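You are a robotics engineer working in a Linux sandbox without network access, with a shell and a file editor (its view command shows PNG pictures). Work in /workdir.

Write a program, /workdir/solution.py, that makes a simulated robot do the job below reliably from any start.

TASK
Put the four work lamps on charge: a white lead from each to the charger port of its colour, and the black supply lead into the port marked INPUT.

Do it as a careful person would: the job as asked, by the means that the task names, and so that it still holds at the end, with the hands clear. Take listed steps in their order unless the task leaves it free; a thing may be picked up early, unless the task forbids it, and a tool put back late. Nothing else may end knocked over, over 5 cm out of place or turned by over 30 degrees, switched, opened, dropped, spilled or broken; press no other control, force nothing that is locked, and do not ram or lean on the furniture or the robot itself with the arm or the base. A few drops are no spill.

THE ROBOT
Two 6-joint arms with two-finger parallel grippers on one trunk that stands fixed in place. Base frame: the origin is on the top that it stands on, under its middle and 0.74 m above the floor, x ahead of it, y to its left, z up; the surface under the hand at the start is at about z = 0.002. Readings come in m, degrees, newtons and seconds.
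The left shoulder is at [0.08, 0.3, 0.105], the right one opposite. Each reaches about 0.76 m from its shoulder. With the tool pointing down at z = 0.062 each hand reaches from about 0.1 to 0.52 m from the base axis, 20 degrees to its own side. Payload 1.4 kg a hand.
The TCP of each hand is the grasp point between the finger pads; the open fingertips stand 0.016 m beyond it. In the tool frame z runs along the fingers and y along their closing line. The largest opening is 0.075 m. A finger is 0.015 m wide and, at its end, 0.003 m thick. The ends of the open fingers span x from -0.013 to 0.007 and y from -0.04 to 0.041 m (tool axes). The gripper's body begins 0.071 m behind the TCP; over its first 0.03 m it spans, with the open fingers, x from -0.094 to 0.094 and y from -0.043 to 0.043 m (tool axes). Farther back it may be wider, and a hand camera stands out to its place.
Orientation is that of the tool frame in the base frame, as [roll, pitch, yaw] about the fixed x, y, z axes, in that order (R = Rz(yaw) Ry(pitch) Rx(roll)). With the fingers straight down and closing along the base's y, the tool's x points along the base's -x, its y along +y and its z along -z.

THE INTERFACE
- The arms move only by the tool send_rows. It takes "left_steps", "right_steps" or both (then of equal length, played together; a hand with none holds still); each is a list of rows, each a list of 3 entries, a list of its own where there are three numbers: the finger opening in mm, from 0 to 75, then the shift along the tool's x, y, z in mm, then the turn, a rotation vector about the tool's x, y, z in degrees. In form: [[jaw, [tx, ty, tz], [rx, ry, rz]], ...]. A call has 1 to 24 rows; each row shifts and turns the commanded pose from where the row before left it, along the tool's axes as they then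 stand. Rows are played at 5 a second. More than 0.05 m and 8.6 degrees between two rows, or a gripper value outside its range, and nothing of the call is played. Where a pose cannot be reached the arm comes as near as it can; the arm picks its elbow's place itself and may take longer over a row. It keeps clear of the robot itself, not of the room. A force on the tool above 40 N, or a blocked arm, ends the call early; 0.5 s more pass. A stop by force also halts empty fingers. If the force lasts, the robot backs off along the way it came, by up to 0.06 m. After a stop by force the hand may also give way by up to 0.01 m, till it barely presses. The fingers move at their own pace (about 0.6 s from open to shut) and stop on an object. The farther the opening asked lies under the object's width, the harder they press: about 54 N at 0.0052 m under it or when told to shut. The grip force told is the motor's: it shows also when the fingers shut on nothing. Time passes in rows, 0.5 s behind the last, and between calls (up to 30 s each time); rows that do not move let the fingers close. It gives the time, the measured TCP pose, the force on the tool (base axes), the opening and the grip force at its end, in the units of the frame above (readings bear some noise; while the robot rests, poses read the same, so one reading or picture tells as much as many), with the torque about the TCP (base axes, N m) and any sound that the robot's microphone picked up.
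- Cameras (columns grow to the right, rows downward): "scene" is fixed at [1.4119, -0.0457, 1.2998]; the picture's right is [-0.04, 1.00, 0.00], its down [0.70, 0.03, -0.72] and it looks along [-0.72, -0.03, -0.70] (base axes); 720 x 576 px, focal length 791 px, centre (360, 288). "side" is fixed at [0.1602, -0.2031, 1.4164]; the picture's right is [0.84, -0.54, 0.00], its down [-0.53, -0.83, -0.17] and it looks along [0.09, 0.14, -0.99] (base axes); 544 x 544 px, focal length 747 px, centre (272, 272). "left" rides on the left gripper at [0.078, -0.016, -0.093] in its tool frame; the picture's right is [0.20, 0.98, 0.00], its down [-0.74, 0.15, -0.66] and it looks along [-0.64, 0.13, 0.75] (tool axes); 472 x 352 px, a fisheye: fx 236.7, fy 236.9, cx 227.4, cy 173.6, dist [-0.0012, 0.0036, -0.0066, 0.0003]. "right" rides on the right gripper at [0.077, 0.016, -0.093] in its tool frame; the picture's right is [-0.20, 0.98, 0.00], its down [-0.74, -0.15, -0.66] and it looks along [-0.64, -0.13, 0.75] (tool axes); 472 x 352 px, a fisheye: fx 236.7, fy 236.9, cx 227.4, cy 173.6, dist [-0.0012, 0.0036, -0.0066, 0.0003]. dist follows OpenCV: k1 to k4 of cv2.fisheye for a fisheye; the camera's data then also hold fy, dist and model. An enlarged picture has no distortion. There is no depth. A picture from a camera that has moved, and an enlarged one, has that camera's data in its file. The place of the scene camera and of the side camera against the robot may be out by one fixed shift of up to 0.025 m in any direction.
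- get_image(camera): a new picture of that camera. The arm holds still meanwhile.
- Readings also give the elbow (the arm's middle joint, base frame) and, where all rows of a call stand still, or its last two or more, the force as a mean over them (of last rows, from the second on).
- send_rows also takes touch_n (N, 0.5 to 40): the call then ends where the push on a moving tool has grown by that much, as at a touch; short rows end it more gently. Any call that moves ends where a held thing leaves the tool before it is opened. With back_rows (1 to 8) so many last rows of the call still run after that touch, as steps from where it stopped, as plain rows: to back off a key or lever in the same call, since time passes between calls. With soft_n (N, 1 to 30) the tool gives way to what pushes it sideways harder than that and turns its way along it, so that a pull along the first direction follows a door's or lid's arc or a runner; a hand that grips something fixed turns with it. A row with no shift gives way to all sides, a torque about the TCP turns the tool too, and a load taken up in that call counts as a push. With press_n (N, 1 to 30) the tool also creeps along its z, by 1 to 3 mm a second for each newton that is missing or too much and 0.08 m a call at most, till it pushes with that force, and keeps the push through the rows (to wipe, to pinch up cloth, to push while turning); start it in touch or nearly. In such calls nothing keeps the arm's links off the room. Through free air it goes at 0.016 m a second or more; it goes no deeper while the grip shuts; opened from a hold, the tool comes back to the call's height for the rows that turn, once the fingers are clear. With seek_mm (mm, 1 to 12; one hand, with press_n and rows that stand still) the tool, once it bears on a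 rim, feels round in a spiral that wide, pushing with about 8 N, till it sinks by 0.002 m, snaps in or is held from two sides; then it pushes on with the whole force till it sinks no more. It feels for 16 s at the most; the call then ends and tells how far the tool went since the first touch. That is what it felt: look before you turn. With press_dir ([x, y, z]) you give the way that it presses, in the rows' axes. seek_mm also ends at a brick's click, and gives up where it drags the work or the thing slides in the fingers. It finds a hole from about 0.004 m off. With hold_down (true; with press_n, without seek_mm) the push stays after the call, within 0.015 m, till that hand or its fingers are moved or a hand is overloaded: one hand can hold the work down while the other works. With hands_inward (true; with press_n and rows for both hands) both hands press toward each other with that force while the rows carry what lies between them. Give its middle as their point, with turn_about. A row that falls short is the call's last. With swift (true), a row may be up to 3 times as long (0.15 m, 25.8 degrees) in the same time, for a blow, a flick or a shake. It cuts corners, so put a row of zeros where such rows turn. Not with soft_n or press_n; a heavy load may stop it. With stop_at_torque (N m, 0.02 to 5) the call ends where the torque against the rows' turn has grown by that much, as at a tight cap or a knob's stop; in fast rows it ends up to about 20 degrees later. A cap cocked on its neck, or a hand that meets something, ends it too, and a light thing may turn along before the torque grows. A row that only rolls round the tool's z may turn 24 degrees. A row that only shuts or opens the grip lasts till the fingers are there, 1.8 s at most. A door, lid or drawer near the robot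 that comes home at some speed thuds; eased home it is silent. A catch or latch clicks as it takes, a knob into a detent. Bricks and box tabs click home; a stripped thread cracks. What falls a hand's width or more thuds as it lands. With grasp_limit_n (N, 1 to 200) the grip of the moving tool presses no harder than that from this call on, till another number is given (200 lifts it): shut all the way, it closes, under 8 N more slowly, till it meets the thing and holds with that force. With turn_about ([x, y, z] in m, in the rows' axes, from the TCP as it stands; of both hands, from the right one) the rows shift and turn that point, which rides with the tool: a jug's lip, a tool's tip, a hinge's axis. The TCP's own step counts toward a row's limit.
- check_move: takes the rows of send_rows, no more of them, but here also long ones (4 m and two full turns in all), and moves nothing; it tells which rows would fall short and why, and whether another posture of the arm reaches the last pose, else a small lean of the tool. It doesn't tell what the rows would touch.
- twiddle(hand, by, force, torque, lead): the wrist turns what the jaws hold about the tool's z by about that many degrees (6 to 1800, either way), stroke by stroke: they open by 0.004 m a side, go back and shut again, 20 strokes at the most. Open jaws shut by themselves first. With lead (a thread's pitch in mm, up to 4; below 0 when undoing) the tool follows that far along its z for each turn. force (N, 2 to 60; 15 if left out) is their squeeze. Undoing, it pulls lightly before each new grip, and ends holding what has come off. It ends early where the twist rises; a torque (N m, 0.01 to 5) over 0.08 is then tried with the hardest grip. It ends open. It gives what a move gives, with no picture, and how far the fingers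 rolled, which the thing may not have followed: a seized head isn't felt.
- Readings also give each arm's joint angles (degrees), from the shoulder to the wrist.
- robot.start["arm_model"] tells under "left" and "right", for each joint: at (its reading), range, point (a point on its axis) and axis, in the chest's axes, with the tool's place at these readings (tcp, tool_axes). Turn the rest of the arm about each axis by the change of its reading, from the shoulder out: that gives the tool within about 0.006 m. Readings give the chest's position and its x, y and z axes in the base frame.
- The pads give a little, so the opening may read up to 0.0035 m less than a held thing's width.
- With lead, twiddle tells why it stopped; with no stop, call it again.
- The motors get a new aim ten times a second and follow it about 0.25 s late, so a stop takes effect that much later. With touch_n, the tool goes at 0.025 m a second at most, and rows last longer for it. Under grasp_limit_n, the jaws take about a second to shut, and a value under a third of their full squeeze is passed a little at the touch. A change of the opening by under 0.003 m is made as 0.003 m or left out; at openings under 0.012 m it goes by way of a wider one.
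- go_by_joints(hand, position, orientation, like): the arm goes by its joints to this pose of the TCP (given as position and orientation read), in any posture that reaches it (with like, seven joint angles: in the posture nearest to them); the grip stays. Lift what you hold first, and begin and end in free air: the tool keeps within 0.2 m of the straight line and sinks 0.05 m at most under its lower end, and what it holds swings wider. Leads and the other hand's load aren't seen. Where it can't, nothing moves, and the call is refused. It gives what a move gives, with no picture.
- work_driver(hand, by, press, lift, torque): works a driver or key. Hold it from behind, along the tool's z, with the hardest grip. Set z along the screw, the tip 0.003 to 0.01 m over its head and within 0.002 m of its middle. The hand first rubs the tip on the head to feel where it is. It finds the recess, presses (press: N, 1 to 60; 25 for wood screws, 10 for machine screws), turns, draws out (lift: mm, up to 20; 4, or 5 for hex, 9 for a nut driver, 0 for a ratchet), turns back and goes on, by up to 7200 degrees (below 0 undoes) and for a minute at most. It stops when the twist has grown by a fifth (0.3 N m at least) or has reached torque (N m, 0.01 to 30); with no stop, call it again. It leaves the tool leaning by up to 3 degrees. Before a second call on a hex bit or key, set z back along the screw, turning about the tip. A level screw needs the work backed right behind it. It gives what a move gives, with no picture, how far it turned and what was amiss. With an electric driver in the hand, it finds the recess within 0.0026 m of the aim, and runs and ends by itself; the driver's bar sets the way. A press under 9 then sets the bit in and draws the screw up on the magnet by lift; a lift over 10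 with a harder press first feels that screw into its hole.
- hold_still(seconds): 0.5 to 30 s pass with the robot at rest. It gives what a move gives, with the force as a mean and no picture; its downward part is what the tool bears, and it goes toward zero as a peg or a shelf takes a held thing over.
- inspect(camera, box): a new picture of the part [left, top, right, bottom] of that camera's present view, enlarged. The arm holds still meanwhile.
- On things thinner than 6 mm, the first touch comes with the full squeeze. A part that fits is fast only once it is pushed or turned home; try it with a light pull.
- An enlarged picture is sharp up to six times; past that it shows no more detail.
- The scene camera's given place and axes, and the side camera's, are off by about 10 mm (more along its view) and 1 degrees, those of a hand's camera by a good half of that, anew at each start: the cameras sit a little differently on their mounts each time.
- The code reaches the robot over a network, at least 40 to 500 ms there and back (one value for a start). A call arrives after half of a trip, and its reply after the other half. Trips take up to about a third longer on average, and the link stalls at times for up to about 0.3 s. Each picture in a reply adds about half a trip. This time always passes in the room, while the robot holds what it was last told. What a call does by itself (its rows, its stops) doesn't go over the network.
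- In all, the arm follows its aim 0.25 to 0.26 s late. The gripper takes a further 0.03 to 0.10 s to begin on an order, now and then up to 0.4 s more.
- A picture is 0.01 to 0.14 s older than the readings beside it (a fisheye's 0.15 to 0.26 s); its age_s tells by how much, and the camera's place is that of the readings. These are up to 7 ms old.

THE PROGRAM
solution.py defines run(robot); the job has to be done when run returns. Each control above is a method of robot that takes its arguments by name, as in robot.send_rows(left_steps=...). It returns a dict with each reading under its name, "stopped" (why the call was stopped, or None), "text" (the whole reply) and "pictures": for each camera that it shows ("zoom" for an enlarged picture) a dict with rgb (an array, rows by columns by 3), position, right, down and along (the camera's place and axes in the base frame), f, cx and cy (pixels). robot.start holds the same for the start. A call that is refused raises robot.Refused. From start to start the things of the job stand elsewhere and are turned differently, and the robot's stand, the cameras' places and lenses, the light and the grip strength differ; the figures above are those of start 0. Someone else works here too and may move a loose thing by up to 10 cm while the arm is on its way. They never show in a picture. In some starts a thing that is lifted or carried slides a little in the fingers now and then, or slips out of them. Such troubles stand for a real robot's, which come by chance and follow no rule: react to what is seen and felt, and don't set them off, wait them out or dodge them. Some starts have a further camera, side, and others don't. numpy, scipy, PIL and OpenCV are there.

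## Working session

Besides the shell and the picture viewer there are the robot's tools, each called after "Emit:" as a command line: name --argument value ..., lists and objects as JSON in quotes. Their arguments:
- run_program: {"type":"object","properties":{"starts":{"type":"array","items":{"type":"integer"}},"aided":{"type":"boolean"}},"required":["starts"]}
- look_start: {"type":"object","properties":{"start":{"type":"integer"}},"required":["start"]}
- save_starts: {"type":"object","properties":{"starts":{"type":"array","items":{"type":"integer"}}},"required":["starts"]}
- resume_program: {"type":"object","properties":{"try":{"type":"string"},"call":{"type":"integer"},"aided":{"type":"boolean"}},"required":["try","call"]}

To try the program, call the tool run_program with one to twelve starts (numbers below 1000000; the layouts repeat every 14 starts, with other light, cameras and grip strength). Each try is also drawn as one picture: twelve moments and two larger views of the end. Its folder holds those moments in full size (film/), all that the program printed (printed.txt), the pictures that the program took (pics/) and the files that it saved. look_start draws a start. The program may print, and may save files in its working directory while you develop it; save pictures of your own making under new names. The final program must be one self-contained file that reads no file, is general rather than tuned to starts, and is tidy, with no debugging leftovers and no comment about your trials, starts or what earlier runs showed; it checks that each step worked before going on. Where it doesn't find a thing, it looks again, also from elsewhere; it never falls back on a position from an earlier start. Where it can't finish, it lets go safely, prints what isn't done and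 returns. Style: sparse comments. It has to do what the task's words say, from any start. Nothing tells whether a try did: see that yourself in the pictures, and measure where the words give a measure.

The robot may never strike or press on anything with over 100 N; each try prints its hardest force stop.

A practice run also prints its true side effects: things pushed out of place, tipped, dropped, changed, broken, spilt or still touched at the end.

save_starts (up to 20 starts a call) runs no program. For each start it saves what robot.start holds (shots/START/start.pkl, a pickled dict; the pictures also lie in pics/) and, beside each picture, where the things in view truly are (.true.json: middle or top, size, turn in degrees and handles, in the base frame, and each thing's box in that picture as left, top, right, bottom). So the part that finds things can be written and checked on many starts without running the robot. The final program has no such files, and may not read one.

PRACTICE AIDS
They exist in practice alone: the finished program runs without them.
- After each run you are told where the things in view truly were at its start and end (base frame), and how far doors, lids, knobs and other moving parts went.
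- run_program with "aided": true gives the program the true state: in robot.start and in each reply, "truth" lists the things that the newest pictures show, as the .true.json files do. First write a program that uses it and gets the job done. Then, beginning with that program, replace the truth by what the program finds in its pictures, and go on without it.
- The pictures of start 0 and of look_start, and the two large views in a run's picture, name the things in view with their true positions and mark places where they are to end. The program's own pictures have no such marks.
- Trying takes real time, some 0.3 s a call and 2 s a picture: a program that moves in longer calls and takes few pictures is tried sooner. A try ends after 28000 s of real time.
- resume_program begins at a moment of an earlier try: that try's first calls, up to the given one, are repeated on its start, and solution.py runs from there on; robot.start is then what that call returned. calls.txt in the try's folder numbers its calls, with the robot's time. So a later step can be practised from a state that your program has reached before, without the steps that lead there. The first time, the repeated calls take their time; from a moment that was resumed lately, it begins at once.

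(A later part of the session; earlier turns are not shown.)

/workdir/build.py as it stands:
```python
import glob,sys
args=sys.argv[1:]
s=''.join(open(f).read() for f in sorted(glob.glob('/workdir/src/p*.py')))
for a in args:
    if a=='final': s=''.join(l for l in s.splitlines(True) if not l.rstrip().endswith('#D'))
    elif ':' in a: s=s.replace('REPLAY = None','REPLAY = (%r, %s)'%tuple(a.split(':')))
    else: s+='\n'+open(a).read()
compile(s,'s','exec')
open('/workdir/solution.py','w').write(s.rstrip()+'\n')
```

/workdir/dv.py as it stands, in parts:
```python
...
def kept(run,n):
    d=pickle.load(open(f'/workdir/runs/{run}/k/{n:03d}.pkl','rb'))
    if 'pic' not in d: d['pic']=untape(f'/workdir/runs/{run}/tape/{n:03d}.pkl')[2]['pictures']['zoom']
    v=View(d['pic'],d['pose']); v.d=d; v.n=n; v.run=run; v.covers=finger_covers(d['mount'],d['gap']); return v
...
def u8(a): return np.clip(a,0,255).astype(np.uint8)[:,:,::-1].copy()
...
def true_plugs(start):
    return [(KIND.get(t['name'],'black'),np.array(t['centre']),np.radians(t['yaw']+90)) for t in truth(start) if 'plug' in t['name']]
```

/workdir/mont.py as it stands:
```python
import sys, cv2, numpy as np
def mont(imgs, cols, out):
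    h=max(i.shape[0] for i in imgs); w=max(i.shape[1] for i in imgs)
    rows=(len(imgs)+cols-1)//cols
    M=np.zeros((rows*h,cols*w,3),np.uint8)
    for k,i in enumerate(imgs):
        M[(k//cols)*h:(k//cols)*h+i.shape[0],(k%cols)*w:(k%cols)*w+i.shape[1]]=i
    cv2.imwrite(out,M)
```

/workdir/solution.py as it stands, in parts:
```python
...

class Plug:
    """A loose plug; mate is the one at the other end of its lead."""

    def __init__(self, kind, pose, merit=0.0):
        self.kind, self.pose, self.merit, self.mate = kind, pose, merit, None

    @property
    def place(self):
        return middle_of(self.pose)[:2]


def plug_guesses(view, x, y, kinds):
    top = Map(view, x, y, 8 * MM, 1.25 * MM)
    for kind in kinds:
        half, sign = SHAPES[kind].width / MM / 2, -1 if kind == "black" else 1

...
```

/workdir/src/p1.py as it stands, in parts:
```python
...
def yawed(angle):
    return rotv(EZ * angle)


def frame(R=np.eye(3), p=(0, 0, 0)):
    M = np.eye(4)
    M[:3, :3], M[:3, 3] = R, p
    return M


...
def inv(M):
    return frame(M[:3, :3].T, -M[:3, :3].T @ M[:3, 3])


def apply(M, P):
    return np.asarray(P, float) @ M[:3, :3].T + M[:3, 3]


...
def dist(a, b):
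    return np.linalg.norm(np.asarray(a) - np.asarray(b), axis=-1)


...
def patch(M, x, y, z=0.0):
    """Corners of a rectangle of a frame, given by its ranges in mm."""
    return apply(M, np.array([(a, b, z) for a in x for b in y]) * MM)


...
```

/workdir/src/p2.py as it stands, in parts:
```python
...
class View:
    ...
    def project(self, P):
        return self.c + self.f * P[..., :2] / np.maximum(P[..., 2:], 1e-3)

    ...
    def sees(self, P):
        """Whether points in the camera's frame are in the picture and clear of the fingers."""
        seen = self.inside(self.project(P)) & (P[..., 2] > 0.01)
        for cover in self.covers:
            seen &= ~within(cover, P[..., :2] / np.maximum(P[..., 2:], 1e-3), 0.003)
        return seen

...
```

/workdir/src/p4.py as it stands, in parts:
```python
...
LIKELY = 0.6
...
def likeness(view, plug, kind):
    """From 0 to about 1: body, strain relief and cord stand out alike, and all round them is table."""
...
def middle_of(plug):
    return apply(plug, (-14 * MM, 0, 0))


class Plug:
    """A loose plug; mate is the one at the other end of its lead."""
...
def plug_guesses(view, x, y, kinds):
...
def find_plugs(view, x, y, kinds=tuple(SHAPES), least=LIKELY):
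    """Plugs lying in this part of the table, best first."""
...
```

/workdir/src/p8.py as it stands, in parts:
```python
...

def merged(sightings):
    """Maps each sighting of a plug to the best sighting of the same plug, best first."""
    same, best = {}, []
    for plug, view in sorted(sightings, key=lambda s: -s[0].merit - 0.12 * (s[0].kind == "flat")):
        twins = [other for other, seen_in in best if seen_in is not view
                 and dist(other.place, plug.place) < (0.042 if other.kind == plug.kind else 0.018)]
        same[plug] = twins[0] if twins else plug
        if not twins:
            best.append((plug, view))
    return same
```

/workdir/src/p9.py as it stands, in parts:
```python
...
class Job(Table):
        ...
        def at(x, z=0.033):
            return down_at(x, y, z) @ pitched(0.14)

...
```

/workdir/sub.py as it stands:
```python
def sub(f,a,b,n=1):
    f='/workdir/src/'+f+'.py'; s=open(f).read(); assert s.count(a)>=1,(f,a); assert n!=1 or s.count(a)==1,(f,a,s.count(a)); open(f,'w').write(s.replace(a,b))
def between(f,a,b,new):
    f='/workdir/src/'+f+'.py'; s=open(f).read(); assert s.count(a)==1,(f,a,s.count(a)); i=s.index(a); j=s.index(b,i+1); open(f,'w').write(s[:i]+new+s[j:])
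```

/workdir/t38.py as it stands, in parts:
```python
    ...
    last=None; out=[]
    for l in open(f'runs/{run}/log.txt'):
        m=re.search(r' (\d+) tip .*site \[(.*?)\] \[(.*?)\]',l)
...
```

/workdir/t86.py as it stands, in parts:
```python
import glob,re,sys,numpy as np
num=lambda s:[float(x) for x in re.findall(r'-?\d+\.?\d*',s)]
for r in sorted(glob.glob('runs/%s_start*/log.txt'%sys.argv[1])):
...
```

View /workdir/v/a.png

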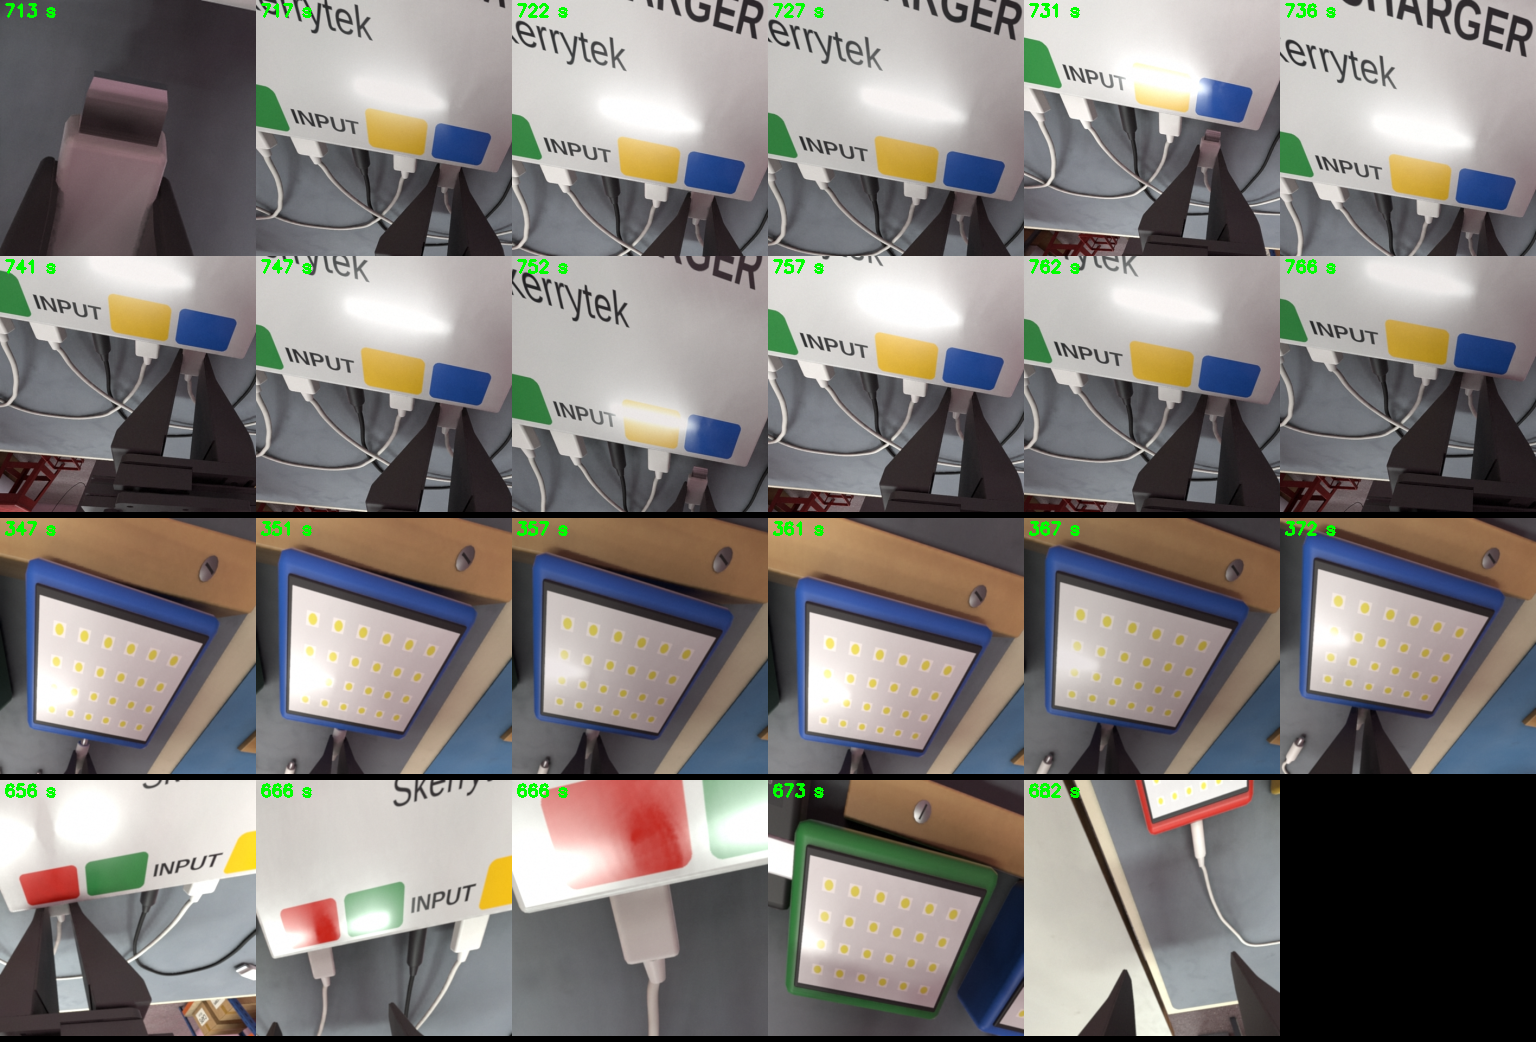

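```bash
cd /workdir && cat dv.py | cut -c1-200 | head -40; sed -n 562,575p solution.py; grep " pic " runs/041_start122/log.txt | grep scan | awk '{printf "%s:%s ",$3,$6}'; echo; ls runs/041_start122/k | head -3
```

```text
import sys, json, pickle, glob, os, importlib, types
import numpy as np, cv2
np.set_printoptions(precision=2,suppress=True,linewidth=200)
exec(compile(''.join(open(f).read() for f in sorted(glob.glob('/workdir/src/p*.py'))),'sol','exec'))
from mont import mont
def loadpic(path):
    path=path.replace('.png','')
    d=json.load(open(path+'.json')); d['rgb']=cv2.imread(path+'.png')[:,:,::-1].copy(); return d
def oldpic(p):
    return dict(rgb=p.rgb,f=p.K[0,0],cx=p.K[0,2],cy=p.K[1,2],right=p.T[:3,0],down=p.T[:3,1],along=p.T[:3,2],position=p.T[:3,3])
def draw(view,sets,scale=1,gain=1):
    im=cv2.resize(np.clip(view.rgb*gain,0,255).astype(np.uint8)[:,:,::-1],None,fx=scale,fy=scale,interpolation=cv2.INTER_CUBIC).copy()
    for uv,col in sets:
        for p in np.asarray(uv).reshape(-1,2):
            if np.abs(p).max()<5000: cv2.circle(im,tuple(np.round(((p+.5)*scale-.5)*16).astype(int)),16,col,-1,cv2.LINE_AA,4)
    return im
def show6(x): return np.r_[np.degrees(x[:3]),x[3:]*1000]
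def kept(run,n):
    d=pickle.load(open(f'/workdir/runs/{run}/k/{n:03d}.pkl','rb'))
    if 'pic' not in d: d['pic']=untape(f'/workdir/runs/{run}/tape/{n:03d}.pkl')[2]['pictures']['zoom']
    v=View(d['pic'],d['pose']); v.d=d; v.n=n; v.run=run; v.covers=finger_covers(d['mount'],d['gap']); return v
def allkept(run): return [kept(run,int(os.path.basename(f)[:-4])) for f in sorted(glob.glob(f'/workdir/runs/{run}/k/*.pkl'))]
OUT[0]='/tmp'
def u8(a): return np.clip(a,0,255).astype(np.uint8)[:,:,::-1].copy()
SURV=[r[5+9:] for r in sorted(glob.glob('/workdir/runs/019_start*')+glob.glob('/workdir/runs/020_start*'),key=lambda r:r[-2:])]
def sview(run,n):
    v=kept(run,n); m=pickle.load(open('/workdir/mounts.pkl','rb'))[run,v.d['side']]
    v.pose=v.pose@inv(v.d['mount'])@m; v.covers=finger_covers(m,v.d['gap']); return v
def truth(start):
    T={}
    for f in glob.glob('/workdir/shots/%d/pics/*.true.json'%(start%14)):
        for t in json.load(open(f))['things']: T[t['name'],tuple(t['centre'])]=t
    return list(T.values())
KIND={'white flat plug':'flat','white round plug':'round'}
def true_plugs(start):
    return [(KIND.get(t['name'],'black'),np.array(t['centre']),np.radians(t['yaw']+90)) for t in truth(start) if 'plug' in t['name']]
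def find_plugs(view, x, y, kinds=tuple(SHAPES), least=LIKELY):
    """Plugs lying in this part of the table, best first."""
    found, kept = [], []
    for kind, guess in plug_guesses(view, x, y, kinds):
        if likeness(view, guess, kind) > 0.1:
            along = max((-11, -6, 0, 6, 11), key=lambda d: likeness(view, guess @ shift(d * MM), kind))
            found += [examine(view, guess @ shift(d * MM), kind) for d in {0, along}]
    # The top of a flat plug can pass for a round one, but not the other way round.
    for plug in sorted(found, key=lambda p: -p.merit - 0.12 * (p.kind == "flat")):
        if plug.merit > least and all(dist(plug.place, other.place) > 0.014 for other in kept):
            kept.append(plug)
    return kept


62:right 64:right 66:right 68:right 71:left 73:left 75:left 77:left 79:left 82:right 84:right 86:right 88:right 90:right 92:right 94:right 96:right 98:right 101:left 103:left 105:left 523:right 525:right 527:right 529:right 532:left 534:left 536:left 
003.pkl
005.pkl
009.pkl
```

```bash
cd /workdir && cat > t87.py <<'EOF'
from dv import *
run=sys.argv[1]; at=np.array([0.384,0.078]); ims=[]
for n in map(int,sys.argv[2].split(',')):
    v=kept(run,n)
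    P=apply(inv(v.pose),np.array([[*at,0.007]])); uv=v.project(P)[0]
    G=[(k,g) for k,g in plug_guesses(v,(0.2,0.48),(at[1]-0.17,at[1]+0.17),['round']) if dist(middle_of(g)[:2],at)<0.02]
    F=[(p.kind,(p.place*1000).round().tolist(),round(p.merit,2)) for p in find_plugs(v,(0.2,0.48),(at[1]-0.17,at[1]+0.17),['flat','round'],0.35)]
    print(n,uv.round(),v.sees(P),'guesses',[round(likeness(v,g,k),2) for k,g in G],F)
    im=u8(v.rgb); cv2.circle(im,tuple(np.clip(uv,-999,999).astype(int).tolist()),40,(0,255,0),1); cv2.putText(im,str(n),(4,16),0,.6,(0,255,0),2); ims.append(cv2.resize(im,(400,400)))
mont(ims,4,'/workdir/v/a.png')
EOF
python t87.py 041_start122 71,73,77,79,101,103,532,534
```

```text
71 [224. 388.] [ True] guesses [0.0, 0.0] [('flat', [322.0, 92.0], np.float64(0.91)), ('flat', [426.0, 32.0], np.float64(0.89)), ('round', [332.0, 145.0], np.float64(0.86)), ('round', [405.0, 83.0], np.float64(0.78)), ('round', [423.0, 91.0], np.float64(0.4))]
73 [111. 355.] [ True] guesses [np.float32(0.02), np.float32(0.89)] [('flat', [316.0, 93.0], np.float64(0.96)), ('round', [326.0, 147.0], np.float64(0.91)), ('round', [396.0, 84.0], np.float64(0.79)), ('round', [206.0, 69.0], np.float64(0.48)), ('round', [206.0, 113.0], np.float64(0.42))]
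77 [ -2. 411.] [False] guesses [] []
79 [137. 447.] [ True] guesses [0.0, 0.0] [('flat', [321.0, 88.0], np.float64(0.9)), ('round', [331.0, 141.0], np.float64(0.82))]
101 [195. 269.] [ True] guesses [0.0, np.float32(0.55)] [('flat', [318.0, 96.0], np.float64(0.9)), ('round', [328.0, 149.0], np.float64(0.86)), ('round', [399.0, 86.0], np.float64(0.83)), ('flat', [421.0, 36.0], np.float64(0.71)), ('round', [441.0, 101.0], np.float64(0.35))]
103 [ 59. 308.] [ True] guesses [np.float32(0.1), np.float32(0.84)] [('flat', [312.0, 97.0], np.float64(0.84)), ('round', [322.0, 150.0], np.float64(0.89)), ('round', [393.0, 87.0], np.float64(0.75))]
532 [225. 379.] [ True] guesses [] [('flat', [322.0, 92.0], np.float64(0.92)), ('flat', [426.0, 32.0], np.float64(0.89)), ('round', [405.0, 82.0], np.float64(0.82))]
534 [111. 345.] [ True] guesses [0.0, np.float32(0.65)] [('flat', [315.0, 93.0], np.float64(0.94)), ('round', [397.0, 83.0], np.float64(0.81)), ('round', [239.0, 208.0], np.float64(0.81)), ('round', [203.0, 119.0], np.float64(0.41))]
```

View /workdir/v/a.png

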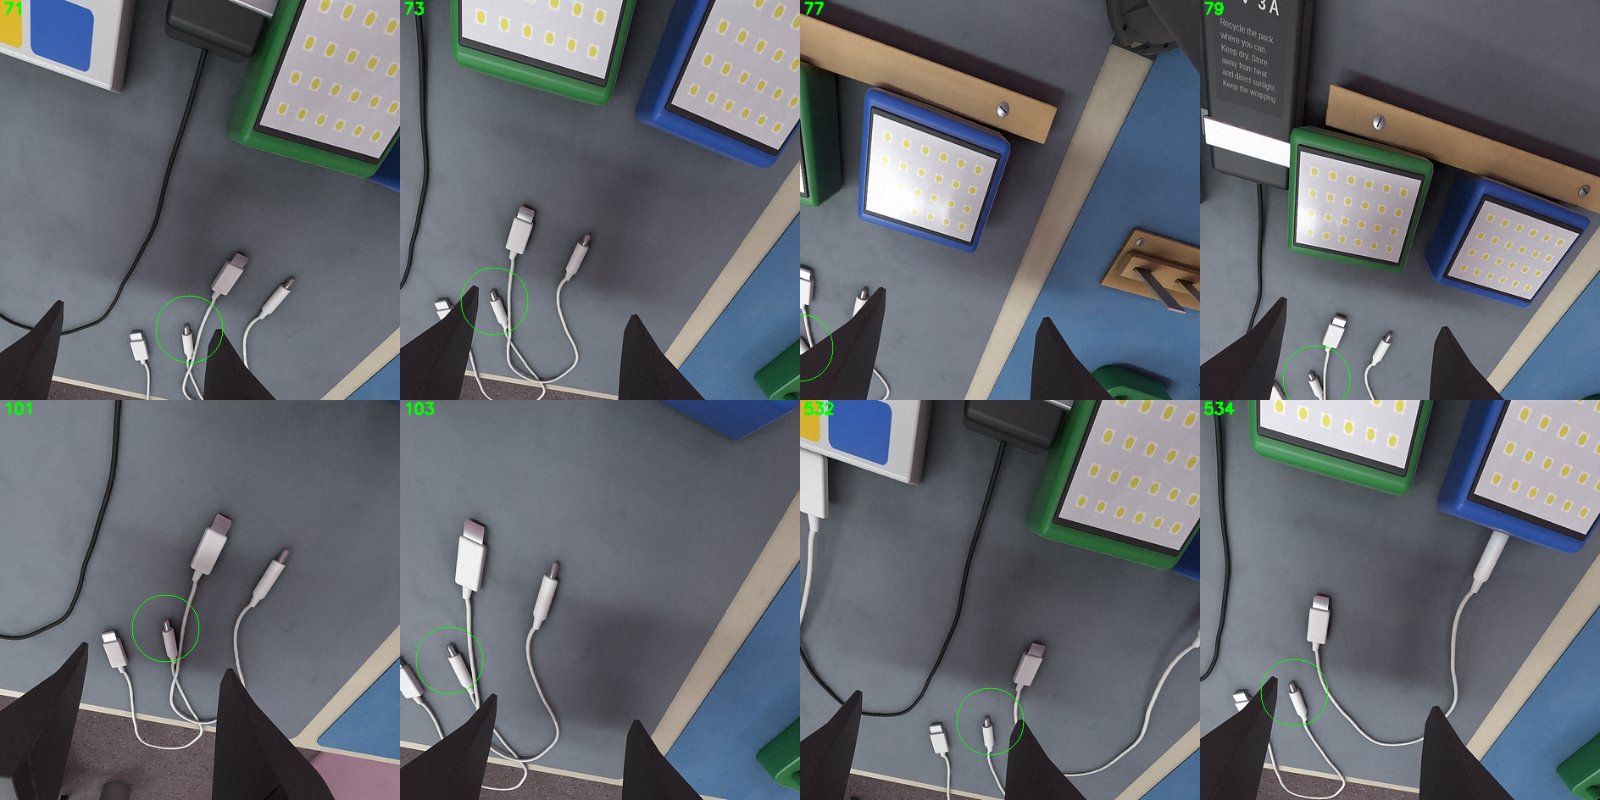

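```bash
cd /workdir && cat > t88.py <<'EOF'
from dv import *
import re
run=sys.argv[1]; L=open(f'runs/{run}/log.txt').read().splitlines(); S=[]
for i,l in enumerate(L):
    if ' pic ' in l and 'scan' in l and int(l.split()[2])<int(sys.argv[2]):
        n=int(l.split()[2]); x,y,z=np.array([float(a) for a in re.findall(r'-?\d+\.?\d*',L[i-1].split('[')[1].split(']')[0])])/1000
        if y<-0.12: continue
        v=kept(run,n); ground=frame(yawed(0),(x,y+0.02*(1 if v.d['side']=='left' else -1),0)); c=patch(ground,(-100,180),(-170,170))
        F=find_plugs(v,*zip(c.min(0)[:2],c.max(0)[:2])); S+=[(p,v) for p in F]
        print(n,[(p.kind,(p.place*1000).round().astype(int).tolist(),round(float(p.merit),2)) for p in F])
same=merged(S)
for p in dict.fromkeys(same.values()): print(p.kind,(p.place*1000).round(),round(float(p.merit),2),[(q.kind,round(float(q.merit),2)) for q in same if same[q] is p])
EOF
python t88.py 041_start122 200; grep -n "def scan" -A 30 src/p8.py | cut -c1-150
```

```text
68 [('flat', [328, -249], 0.8), ('black', [310, -154], 0.78)]
71 [('flat', [322, 92], 0.91), ('flat', [426, 32], 0.89), ('round', [333, 145], 0.85), ('round', [405, 83], 0.78)]
73 [('flat', [316, 93], 0.97), ('round', [326, 147], 0.91), ('flat', [394, 87], 0.67)]
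75 [('round', [319, 149], 0.92)]
77 []
79 [('flat', [321, 88], 0.9), ('round', [330, 141], 0.82), ('black', [226, 273], 0.63), ('black', [202, 275], 0.63)]
82 [('flat', [311, 94], 0.9), ('black', [156, -88], 0.66)]
98 [('flat', [419, 39], 0.83), ('black', [314, -157], 0.84)]
101 [('flat', [318, 96], 0.9), ('round', [328, 149], 0.86), ('flat', [421, 36], 0.71), ('round', [400, 86], 0.79)]
103 [('flat', [312, 97], 0.84), ('round', [322, 150], 0.89), ('round', [393, 87], 0.75)]
105 []
flat [316.  93.] 0.97 [('flat', 0.97), ('flat', 0.91), ('flat', 0.9), ('flat', 0.9), ('flat', 0.9), ('flat', 0.84)]
flat [426.  32.] 0.89 [('flat', 0.89), ('flat', 0.83), ('flat', 0.71)]
round [319. 149.] 0.92 [('round', 0.92), ('round', 0.91), ('round', 0.89), ('round', 0.86), ('round', 0.85), ('round', 0.82)]
flat [ 328. -249.] 0.8 [('flat', 0.8)]
black [ 314. -157.] 0.84 [('black', 0.84), ('black', 0.78)]
flat [394.  87.] 0.67 [('flat', 0.67), ('round', 0.79), ('round', 0.78), ('round', 0.75)]
black [156. -88.] 0.66 [('black', 0.66)]
black [226. 273.] 0.63 [('black', 0.63)]
black [202. 275.] 0.63 [('black', 0.63)]
174:    def scan(self):
175-        """Finds all loose plugs, and by their cords which of them belong together."""
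176-        wanted = {kind: sum(port.kind == kind and not port.plug for port in self.ports) for kind in SHAPES}
177-        low, high = self.rails["right"][1] - 0.18, self.rails["left"][1] + 0.17
178-        sightings, gaps, same = [], {}, {}
179-        for x, z, ys in ((0.3, 0.15, np.linspace(low, high, 7)), (0.22, 0.15, np.linspace(high, low, 6)),
180-                         (0.36, 0.12, np.linspace(low - 0.05, high + 0.05, 8))):
181-            for y in ys:
182-                _, view, area = self.overview("left" if y > 0 else "right", x, y, z)
183-                found = self.plugs_in(view, *area)
184-                log("scan", int(y / MM), *("%s %s %.2f" % (p.kind, P3(p.pose), p.merit) for p in found), lv=2)  #D
185-                sightings += [(plug, view) for plug in found]
186-                if {"round", "flat"} <= {plug.kind for plug in found}:
187-                    gaps.update(cord_gaps(view, [plug for plug in found if plug.kind != "black"]))
188-                same = merged(sightings)
189-                best = [plug for kind in SHAPES for plug in
190-                        [p for p in dict.fromkeys(same.values()) if p.kind == kind][:wanted[kind]]]
191-                sure = len(best) == sum(wanted.values()) and all(plug.merit > LIKELY + 0.06 for plug in best)
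192-                if sure and x != 0.3:
193-                    break
194-            if sure:
195-                break
196-        known = self.recognise(best)
197-        self.pair([(known.get(same[a]), known.get(same[b]), gap) for (a, b), gap in gaps.items()])
198-        for p in self.loose(): log("plug", p.kind, P3(p.pose), p.merit, P3(p.mate.pose) if p.mate else "")  #D
199-
200-    def recognise(self, found):
201-        """Tells which known plug each found one is, taking it that as few as possible have moved."""
202-        known = {plug: plug for plug in found}
203-        for kind in SHAPES:
204-            old, new = ([plug for plug in plugs if plug.kind == kind] for plugs in (self.loose(), found))
```

```bash
cd /workdir && cat > t89.py <<'EOF'
from dv import *
import re
def old(sightings):
    same, best = {}, []
    for plug, view in sorted(sightings, key=lambda s: -s[0].merit - 0.12 * (s[0].kind == "flat")):
        twins = [o for o, v in best if v is not view and dist(o.place, plug.place) < (0.042 if o.kind == plug.kind else 0.018)]
        same[plug] = twins[0] if twins else plug
        if not twins: best.append((plug, view))
    return same
tot=0
for r in sorted(glob.glob('runs/0[234]*_start*/log.txt')):
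    start=int(r.split('start')[1].split('/')[0]); S=[]
    for l in open(r):
        w=l.split()
        if len(w)>3 and w[0]=='.' and w[3]=='scan':
            v=object()
            for k,x,y,z,a,m in re.findall(r'(flat|round|black) \((-?\d+) (-?\d+) (-?\d+), (-?\d+)\) ([\d.]+)',l):
                S.append((Plug(k,frame(yawed(np.radians(float(a))),np.array([x,y,z],float)/1000),float(m)),v))
        elif S and ' plug ' in l: break
    if not S: continue
    tot+=1; same=old(S); T=true_plugs(start)
    for p in dict.fromkeys(same.values()):
        G=[q for q in same if same[q] is p]
        if len({q.kind for q in G})>1:
            t=min(T,key=lambda t:dist(t[1][:2],p.place)); d=dist(t[1][:2],p.place)
            vote={k:round(sum(q.merit+0.12*(k=='flat')-LIKELY for q in G if q.kind==k),2) for k in {q.kind for q in G}}
            new=max(vote,key=vote.get)
            print(r[5:-8],'true',t[0],int(d*1000),'old',p.kind,'new',new,'<<<' if new!=p.kind else '',[(q.kind[0],q.merit) for q in G])
print(tot)
EOF
python t89.py | cut -c1-190
```

```text
022_start38 true round 4 old round new round  [('r', 0.81), ('f', 0.64), ('r', 0.71)]
024_start38 true round 4 old round new round  [('r', 0.81), ('f', 0.64), ('r', 0.71)]
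025_start40 true flat 1 old flat new flat  [('f', 0.82), ('f', 0.81), ('b', 0.61)]
033_start122 true round 4 old round new round  [('r', 0.84), ('f', 0.69), ('r', 0.73)]
041_start122 true round 1 old flat new round <<< [('f', 0.67), ('r', 0.79), ('r', 0.78), ('r', 0.75)]
041_start21877 true round 7 old round new round  [('r', 0.84), ('f', 0.61), ('r', 0.67)]
77
```

```bash
cd /workdir && python - <<'EOF'
from sub import *
import re
s=open('src/p8.py').read()
i=s.index('def merged(sightings):'); j=s.index('    return same',i)+len('    return same')
new='''def merged(sightings):
    """Maps each sighting of a plug to the best sighting of the same plug, best first; they vote on its kind."""
    groups, same = [], {}
    for plug, view in sorted(sightings, key=lambda s: -s[0].credit):
        twins = [group for group, seen_in in groups if seen_in is not view
                 and dist(group[0].place, plug.place) < (0.042 if group[0].kind == plug.kind else 0.018)]
        if twins:
            twins[0].append(plug)
        else:
            groups.append(([plug], view))
    for group, _ in groups:
        best = max(group, key=lambda plug: sum(other.credit - LIKELY for other in group if other.kind == plug.kind))
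        same.update(dict.fromkeys(group, best))
    return same'''
open('src/p8.py','w').write(s[:i]+new+s[j:])
import glob
f=[g for g in glob.glob('src/p*.py') if 'class Plug:' in open(g).read()][0][4:-3]
sub(f,'''        return middle_of(self.pose)[:2]
''','''        return middle_of(self.pose)[:2]

    @property
    def credit(self):
        """The top of a flat plug passes for a round one more easily than the other way round."""
        return self.merit + 0.12 * (self.kind == "flat")
''')
sub(f,'''    # The top of a flat plug can pass for a round one, but not the other way round.
    for plug in sorted(found, key=lambda p: -p.merit - 0.12 * (p.kind == "flat")):''','''    for plug in sorted(found, key=lambda plug: -plug.credit):''')
EOF
python build.py final && diff old/solution_final_042.py solution.py; awk 'length>120' solution.py | wc -l; python build.py; python t88.py 041_start122 200 | tail -9
```

```text
529a530,534
>     @property
>     def credit(self):
>         """The top of a flat plug passes for a round one more easily than the other way round."""
>         return self.merit + 0.12 * (self.kind == "flat")
> 
569,570c574
<     # The top of a flat plug can pass for a round one, but not the other way round.
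<     for plug in sorted(found, key=lambda p: -p.merit - 0.12 * (p.kind == "flat")):
---
>     for plug in sorted(found, key=lambda plug: -plug.credit):
1345,1352c1349,1360
<     """Maps each sighting of a plug to the best sighting of the same plug, best first."""
<     same, best = {}, []
<     for plug, view in sorted(sightings, key=lambda s: -s[0].merit - 0.12 * (s[0].kind == "flat")):
<         twins = [other for other, seen_in in best if seen_in is not view
<                  and dist(other.place, plug.place) < (0.042 if other.kind == plug.kind else 0.018)]
<         same[plug] = twins[0] if twins else plug
<         if not twins:
<             best.append((plug, view))
---
>     """Maps each sighting of a plug to the best sighting of the same plug, best first; they vote on its kind."""
>     groups, same = [], {}
>     for plug, view in sorted(sightings, key=lambda s: -s[0].credit):
>         twins = [group for group, seen_in in groups if seen_in is not view
>                  and dist(group[0].place, plug.place) < (0.042 if group[0].kind == plug.kind else 0.018)]
>         if twins:
>             twins[0].append(plug)
>         else:
>             groups.append(([plug], view))
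>     for group, _ in groups:
>         best = max(group, key=lambda plug: sum(other.credit - LIKELY for other in group if other.kind == plug.kind))
>         same.update(dict.fromkeys(group, best))
0
flat [316.  93.] 0.97 [('flat', 0.97), ('flat', 0.91), ('flat', 0.9), ('flat', 0.9), ('flat', 0.9), ('flat', 0.84)]
flat [426.  32.] 0.89 [('flat', 0.89), ('flat', 0.83), ('flat', 0.71)]
round [319. 149.] 0.92 [('round', 0.92), ('round', 0.91), ('round', 0.89), ('round', 0.86), ('round', 0.85), ('round', 0.82)]
flat [ 328. -249.] 0.8 [('flat', 0.8)]
black [ 314. -157.] 0.84 [('black', 0.84), ('black', 0.78)]
round [400.  86.] 0.79 [('flat', 0.67), ('round', 0.79), ('round', 0.78), ('round', 0.75)]
black [156. -88.] 0.66 [('black', 0.66)]
black [226. 273.] 0.63 [('black', 0.63)]
black [202. 275.] 0.63 [('black', 0.63)]
```

Emit:
run_program --starts '[164,122,178,192]'

```text
start 164: the program ran to its end; ended at 1019 s after 750 calls; force stops 0; side effects: none; picture: runs/043_start164/film.png
truly, at the start (base frame, m): white lead middle [0.426, -0.427, 0.004]; white flat plug middle [0.353, -0.346, 0.007], turned 56.0 degrees; white round plug middle [0.323, -0.39, 0.007], turned 56.0 degrees; white lead middle [0.426, -0.218, 0.004]; white flat plug middle [0.321, -0.247, 0.007], turned 120.0 degrees; white round plug middle [0.347, -0.294, 0.007], turned 120.0 degrees; white lead middle [0.501, 0.108, 0.0]; white flat plug middle [0.418, 0.038, 0.007], turned 116.0 degrees; white round plug middle [0.395, 0.086, 0.007], turned 116.0 degrees; white lead middle [0.421, 0.134, 0.006]; white flat plug middle [0.315, 0.093, 0.007], turned 82.0 degrees; white round plug middle [0.322, 0.147, 0.007], turned 82.0 degrees; black supply lead middle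 [0.348, -0.047, 0.004]; black round plug middle [0.308, -0.154, 0.007], turned 82.0 degrees; lantern deck middle [0.382, 0.468, 0.028], turned 82.0 degrees; yellow work lamp middle [0.212, -0.267, 0.028], turned 88.0 degrees
truly, at the end (base frame, m): white lead middle [0.331, -0.282, 0.013]; white flat plug middle [0.234, -0.179, 0.027], turned 90.0 degrees; white round plug middle [0.233, -0.382, 0.027], turned 90.0 degrees; white lead middle [0.333, -0.178, 0.013]; white flat plug middle [0.234, -0.083, 0.028], turned 90.0 degrees; white round plug middle [0.233, -0.267, 0.027], turned 90.0 degrees; white lead middle [0.325, -0.029, 0.015]; white flat plug middle [0.234, -0.147, 0.028], turned 90.0 degrees; white round plug middle [0.233, 0.088, 0.028], turned 90.0 degrees; white lead middle [0.322, 0.078, 0.015]; white flat plug middle [0.234, -0.051, 0.028], turned 90.0 degrees; white round plug middle [0.233, 0.196, 0.028], turned 90.0 degrees; black supply lead middle [0.322, -0.037, 0.007]; black round plug middle [0.233, -0.115, 0.027], turned 90.0 degrees; lantern deck middle [0.382, 0.468, 0.028], turned 82.0 degrees; led board middle [0.211, 0.382, 0.043], turned 90.0 degrees

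start 122: the program ran to its end; ended at 987 s after 761 calls; force stops 0; side effects: none; picture: runs/043_start122/film.png
truly, at the start (base frame, m): white lead middle [0.426, -0.427, 0.004]; white flat plug middle [0.353, -0.346, 0.007], turned 56.0 degrees; white round plug middle [0.323, -0.39, 0.007], turned 56.0 degrees; white lead middle [0.426, -0.218, 0.004]; white flat plug middle [0.321, -0.247, 0.007], turned 120.0 degrees; white round plug middle [0.347, -0.294, 0.007], turned 120.0 degrees; white lead middle [0.501, 0.108, 0.0]; white flat plug middle [0.418, 0.038, 0.007], turned 116.0 degrees; white round plug middle [0.395, 0.086, 0.007], turned 116.0 degrees; white lead middle [0.421, 0.134, 0.006]; white flat plug middle [0.315, 0.093, 0.007], turned 82.0 degrees; white round plug middle [0.322, 0.147, 0.007], turned 82.0 degrees; black supply lead middle [0.348, -0.047, 0.004]; black round plug middle [0.308, -0.154, 0.007], turned 82.0 degrees; lantern deck middle [0.382, 0.468, 0.028], turned 82.0 degrees; yellow work lamp middle [0.212, -0.267, 0.028], turned 88.0 degrees
truly, at the end (base frame, m): white lead middle [0.331, -0.279, 0.014]; white flat plug middle [0.234, -0.179, 0.027], turned 91.0 degrees; white round plug middle [0.233, -0.38, 0.028], turned 91.0 degrees; white lead middle [0.333, -0.177, 0.013]; white flat plug middle [0.234, -0.083, 0.028], turned 90.0 degrees; white round plug middle [0.233, -0.267, 0.028], turned 90.0 degrees; white lead middle [0.326, -0.029, 0.015]; white flat plug middle [0.234, -0.147, 0.028], turned 91.0 degrees; white round plug middle [0.233, 0.087, 0.028], turned 90.0 degrees; white lead middle [0.322, 0.078, 0.014]; white flat plug middle [0.234, -0.051, 0.028], turned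 90.0 degrees; white round plug middle [0.233, 0.196, 0.028], turned 90.0 degrees; black supply lead middle [0.322, -0.037, 0.008]; black round plug middle [0.233, -0.115, 0.028], turned 90.0 degrees; lantern deck middle [0.382, 0.468, 0.028], turned 82.0 degrees; led board middle [0.211, 0.382, 0.043], turned 90.0 degrees

start 178: the program ran to its end; ended at 780 s after 742 calls; force stops 0; side effects: none; picture: runs/043_start178/film.png
truly, at the start (base frame, m): white lead middle [0.426, -0.427, 0.004]; white flat plug middle [0.353, -0.346, 0.007], turned 56.0 degrees; white round plug middle [0.323, -0.39, 0.007], turned 56.0 degrees; white lead middle [0.426, -0.218, 0.004]; white flat plug middle [0.321, -0.247, 0.007], turned 120.0 degrees; white round plug middle [0.347, -0.294, 0.007], turned 120.0 degrees; white lead middle [0.501, 0.108, 0.0]; white flat plug middle [0.418, 0.038, 0.007], turned 116.0 degrees; white round plug middle [0.395, 0.086, 0.007], turned 116.0 degrees; white lead middle [0.421, 0.134, 0.006]; white flat plug middle [0.315, 0.093, 0.007], turned 82.0 degrees; white round plug middle [0.322, 0.147, 0.007], turned 82.0 degrees; black supply lead middle [0.348, -0.047, 0.004]; black round plug middle [0.308, -0.154, 0.007], turned 82.0 degrees; lantern deck middle [0.382, 0.468, 0.028], turned 82.0 degrees; yellow work lamp middle [0.212, -0.267, 0.028], turned 88.0 degrees
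truly, at the end (base frame, m): white lead middle [0.332, -0.279, 0.014]; white flat plug middle [0.234, -0.179, 0.027], turned 91.0 degrees; white round plug middle [0.234, -0.381, 0.028], turned 91.0 degrees; white lead middle [0.333, -0.178, 0.012]; white flat plug middle [0.234, -0.083, 0.028], turned 89.0 degrees; white round plug middle [0.233, -0.268, 0.028], turned 90.0 degrees; white lead middle [0.326, -0.029, 0.015]; white flat plug middle [0.234, -0.147, 0.028], turned 90.0 degrees; white round plug middle [0.233, 0.087, 0.028], turned 90.0 degrees; white lead middle [0.322, 0.078, 0.014]; white flat plug middle [0.234, -0.051, 0.027], turned 90.0 degrees; white round plug middle [0.233, 0.196, 0.027], turned 89.0 degrees; black supply lead middle [0.322, -0.038, 0.007]; black round plug middle [0.233, -0.115, 0.027], turned 90.0 degrees; lantern deck middle [0.382, 0.468, 0.028], turned 82.0 degrees; led board middle [0.211, 0.382, 0.043], turned 90.0 degrees

start 192: the program ran to its end; ended at 896 s after 761 calls; force stops 0; side effects: none; picture: runs/043_start192/film.png
truly, at the start (base frame, m): white lead middle [0.426, -0.427, 0.004]; white flat plug middle [0.353, -0.346, 0.007], turned 56.0 degrees; white round plug middle [0.323, -0.39, 0.007], turned 56.0 degrees; white lead middle [0.426, -0.218, 0.004]; white flat plug middle [0.321, -0.247, 0.007], turned 120.0 degrees; white round plug middle [0.347, -0.294, 0.007], turned 120.0 degrees; white lead middle [0.501, 0.108, 0.0]; white flat plug middle [0.418, 0.038, 0.007], turned 116.0 degrees; white round plug middle [0.395, 0.086, 0.007], turned 116.0 degrees; white lead middle [0.421, 0.134, 0.006]; white flat plug middle [0.315, 0.093, 0.007], turned 82.0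 degrees; white round plug middle [0.322, 0.147, 0.007], turned 82.0 degrees; black supply lead middle [0.348, -0.047, 0.004]; black round plug middle [0.308, -0.154, 0.007], turned 82.0 degrees; lantern deck middle [0.382, 0.468, 0.028], turned 82.0 degrees; yellow work lamp middle [0.212, -0.267, 0.028], turned 88.0 degrees
truly, at the end (base frame, m): white lead middle [0.331, -0.281, 0.013]; white flat plug middle [0.234, -0.179, 0.027], turned 90.0 degrees; white round plug middle [0.233, -0.379, 0.028], turned 90.0 degrees; white lead middle [0.333, -0.177, 0.013]; white flat plug middle [0.234, -0.083, 0.028], turned 90.0 degrees; white round plug middle [0.233, -0.267, 0.028], turned 90.0 degrees; white lead middle [0.326, -0.031, 0.015]; white flat plug middle [0.234, -0.147, 0.028], turned 91.0 degrees; white round plug middle [0.233, 0.087, 0.028], turned 89.0 degrees; white lead middle [0.322, 0.078, 0.015]; white flat plug middle [0.234, -0.051, 0.028], turned 90.0 degrees; white round plug middle [0.233, 0.197, 0.028], turned 90.0 degrees; black supply lead middle [0.322, -0.038, 0.008]; black round plug middle [0.234, -0.115, 0.028], turned 90.0 degrees; lantern deck middle [0.382, 0.468, 0.028], turned 82.0 degrees; led board middle [0.211, 0.382, 0.043], turned 90.0 degrees
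```

```bash
cd /workdir; grep -E "TROUBLE|BLOCKED|REFUSED| pair " runs/043_start*/log.txt | cut -c1-150; grep " plug " runs/043_start164/log.txt | cut -c1-100; grep " scan " runs/043_start164/log.txt | cut -c1-210; python t89.py | grep ^043 | cut -c1-170
```

```text
runs/043_start122/log.txt: 151.1  75 pair [62, 72, 63, 79]
runs/043_start164/log.txt: 238.6 101 pair [69, 75, 64, 70]
runs/043_start178/log.txt: 130.4  75 pair [69, 70, 61, 64]
runs/043_start178/log.txt: 610.2 562 BLOCKED [1.78 1.35 6.81]
runs/043_start192/log.txt: 143.7  75 pair [71, 67, 56, 75]
 238.6 101 plug flat (302 96 6, 169) 0.953 (312 149 6, 169)
 238.6 101 plug flat (350 -339 6, 149) 0.93 (314 -381 6, 149)
 238.6 101 plug flat (309 -252 6, -148) 0.921 (338 -290 6, -148)
 238.6 101 plug flat (414 27 5, -157) 0.849 (388 81 6, -158)
 238.6 101 plug round (312 149 6, 169) 0.881 (302 96 6, 169)
 238.6 101 plug round (314 -381 6, 149) 0.853 (350 -339 6, 149)
 238.6 101 plug round (338 -290 6, -148) 0.823 (309 -252 6, -148)
 238.6 101 plug round (388 81 6, -158) 0.805 (414 27 5, -157)
 238.6 101 plug black (294 -154 6, 175) 0.846 
   . 105.8  62 scan -411 round (314 -381 6, 149) 0.85 flat (343 -333 5, 148) 0.67
   . 115.9  64 scan -304 flat (309 -252 6, -148) 0.92 flat (346 -336 6, 149) 0.88 round (319 -383 7, 148) 0.77 round (338 -298 6, -149) 0.77
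   . 121.7  66 scan -198 flat (350 -339 6, 149) 0.93 black (294 -154 6, 175) 0.85 flat (312 -255 6, -147) 0.69 round (341 -300 6, -148) 0.62
   . 129.5  68 scan -91 round (319 -259 8, -146) 0.89 black (297 -153 6, 174) 0.74
   . 140.8  71 scan 14 flat (309 94 7, 169) 0.86 flat (414 27 5, -157) 0.85 round (319 147 7, 170) 0.79 round (392 77 7, -157) 0.76
   . 146.3  73 scan 121 flat (302 96 6, 169) 0.95 round (312 149 6, 169) 0.88 flat (382 81 5, -158) 0.68
   . 152.0  75 scan 227 round (307 151 6, 170) 0.85
   . 156.0  77 scan 227
   . 160.6  79 scan 99 flat (307 90 5, 169) 0.91 round (316 143 6, 170) 0.83
   . 172.5  82 scan -27 flat (296 94 6, 176) 0.88
   . 182.8  84 scan -155 flat (351 -336 7, 149) 0.88 black (298 -151 -3, 174) 0.83
   . 188.7  86 scan -283 flat (347 -332 6, 149) 0.86 flat (311 -248 6, -148) 0.84
   . 194.3  88 scan -411 round (338 -290 6, -148) 0.82 round (318 -376 6, 149) 0.77
   . 201.1  90 scan -461 round (311 -383 6, 149) 0.85 black (418 -479 7, 3) 0.64 black (504 -475 6, 2) 0.64 black (394 -480 8, -0) 0.63
   . 209.2  92 scan -355 flat (344 -338 7, 149) 0.92 round (316 -385 6, 148) 0.83 round (337 -300 7, -148) 0.80
   . 215.2  94 scan -250 flat (347 -340 6, 149) 0.92 flat (310 -257 7, -147) 0.82 round (318 -385 7, 149) 0.83 black (291 -156 6, 175) 0.76 round (339 -302 6, -148) 0.69
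   . 221.6  96 scan -144 flat (314 -257 7, -147) 0.70 black (295 -156 6, 175) 0.79
   . 228.2  98 scan -39 flat (407 33 5, -152) 0.80 black (300 -156 8, 174) 0.82
   . 238.6 101 scan 66 flat (305 98 8, 169) 0.89 round (316 152 6, 170) 0.86 round (388 81 6, -158) 0.80 flat (410 31 6, -148) 0.63
043_start164 true flat 2 old flat new flat  [('f', 0.92), ('f', 0.84), ('f', 0.82), ('r', 0.89), ('f', 0.7), ('f', 0.69)]
043_start164 true round 0 old flat new round <<< [('f', 0.68), ('r', 0.8), ('r', 0.76)]
```

```bash
cd /workdir && python build.py final && cp solution.py old/solution_final_044.py && cp -r src old/src_c11c && awk 'length>120' solution.py | wc -l; grep -c -E "#D|[^.]log\(|open\(|pickle|truth|REPLAY" solution.py; python -c "import ast;ast.parse(open('solution.py').read());print('ok')"
```

```text
0
0
ok
```

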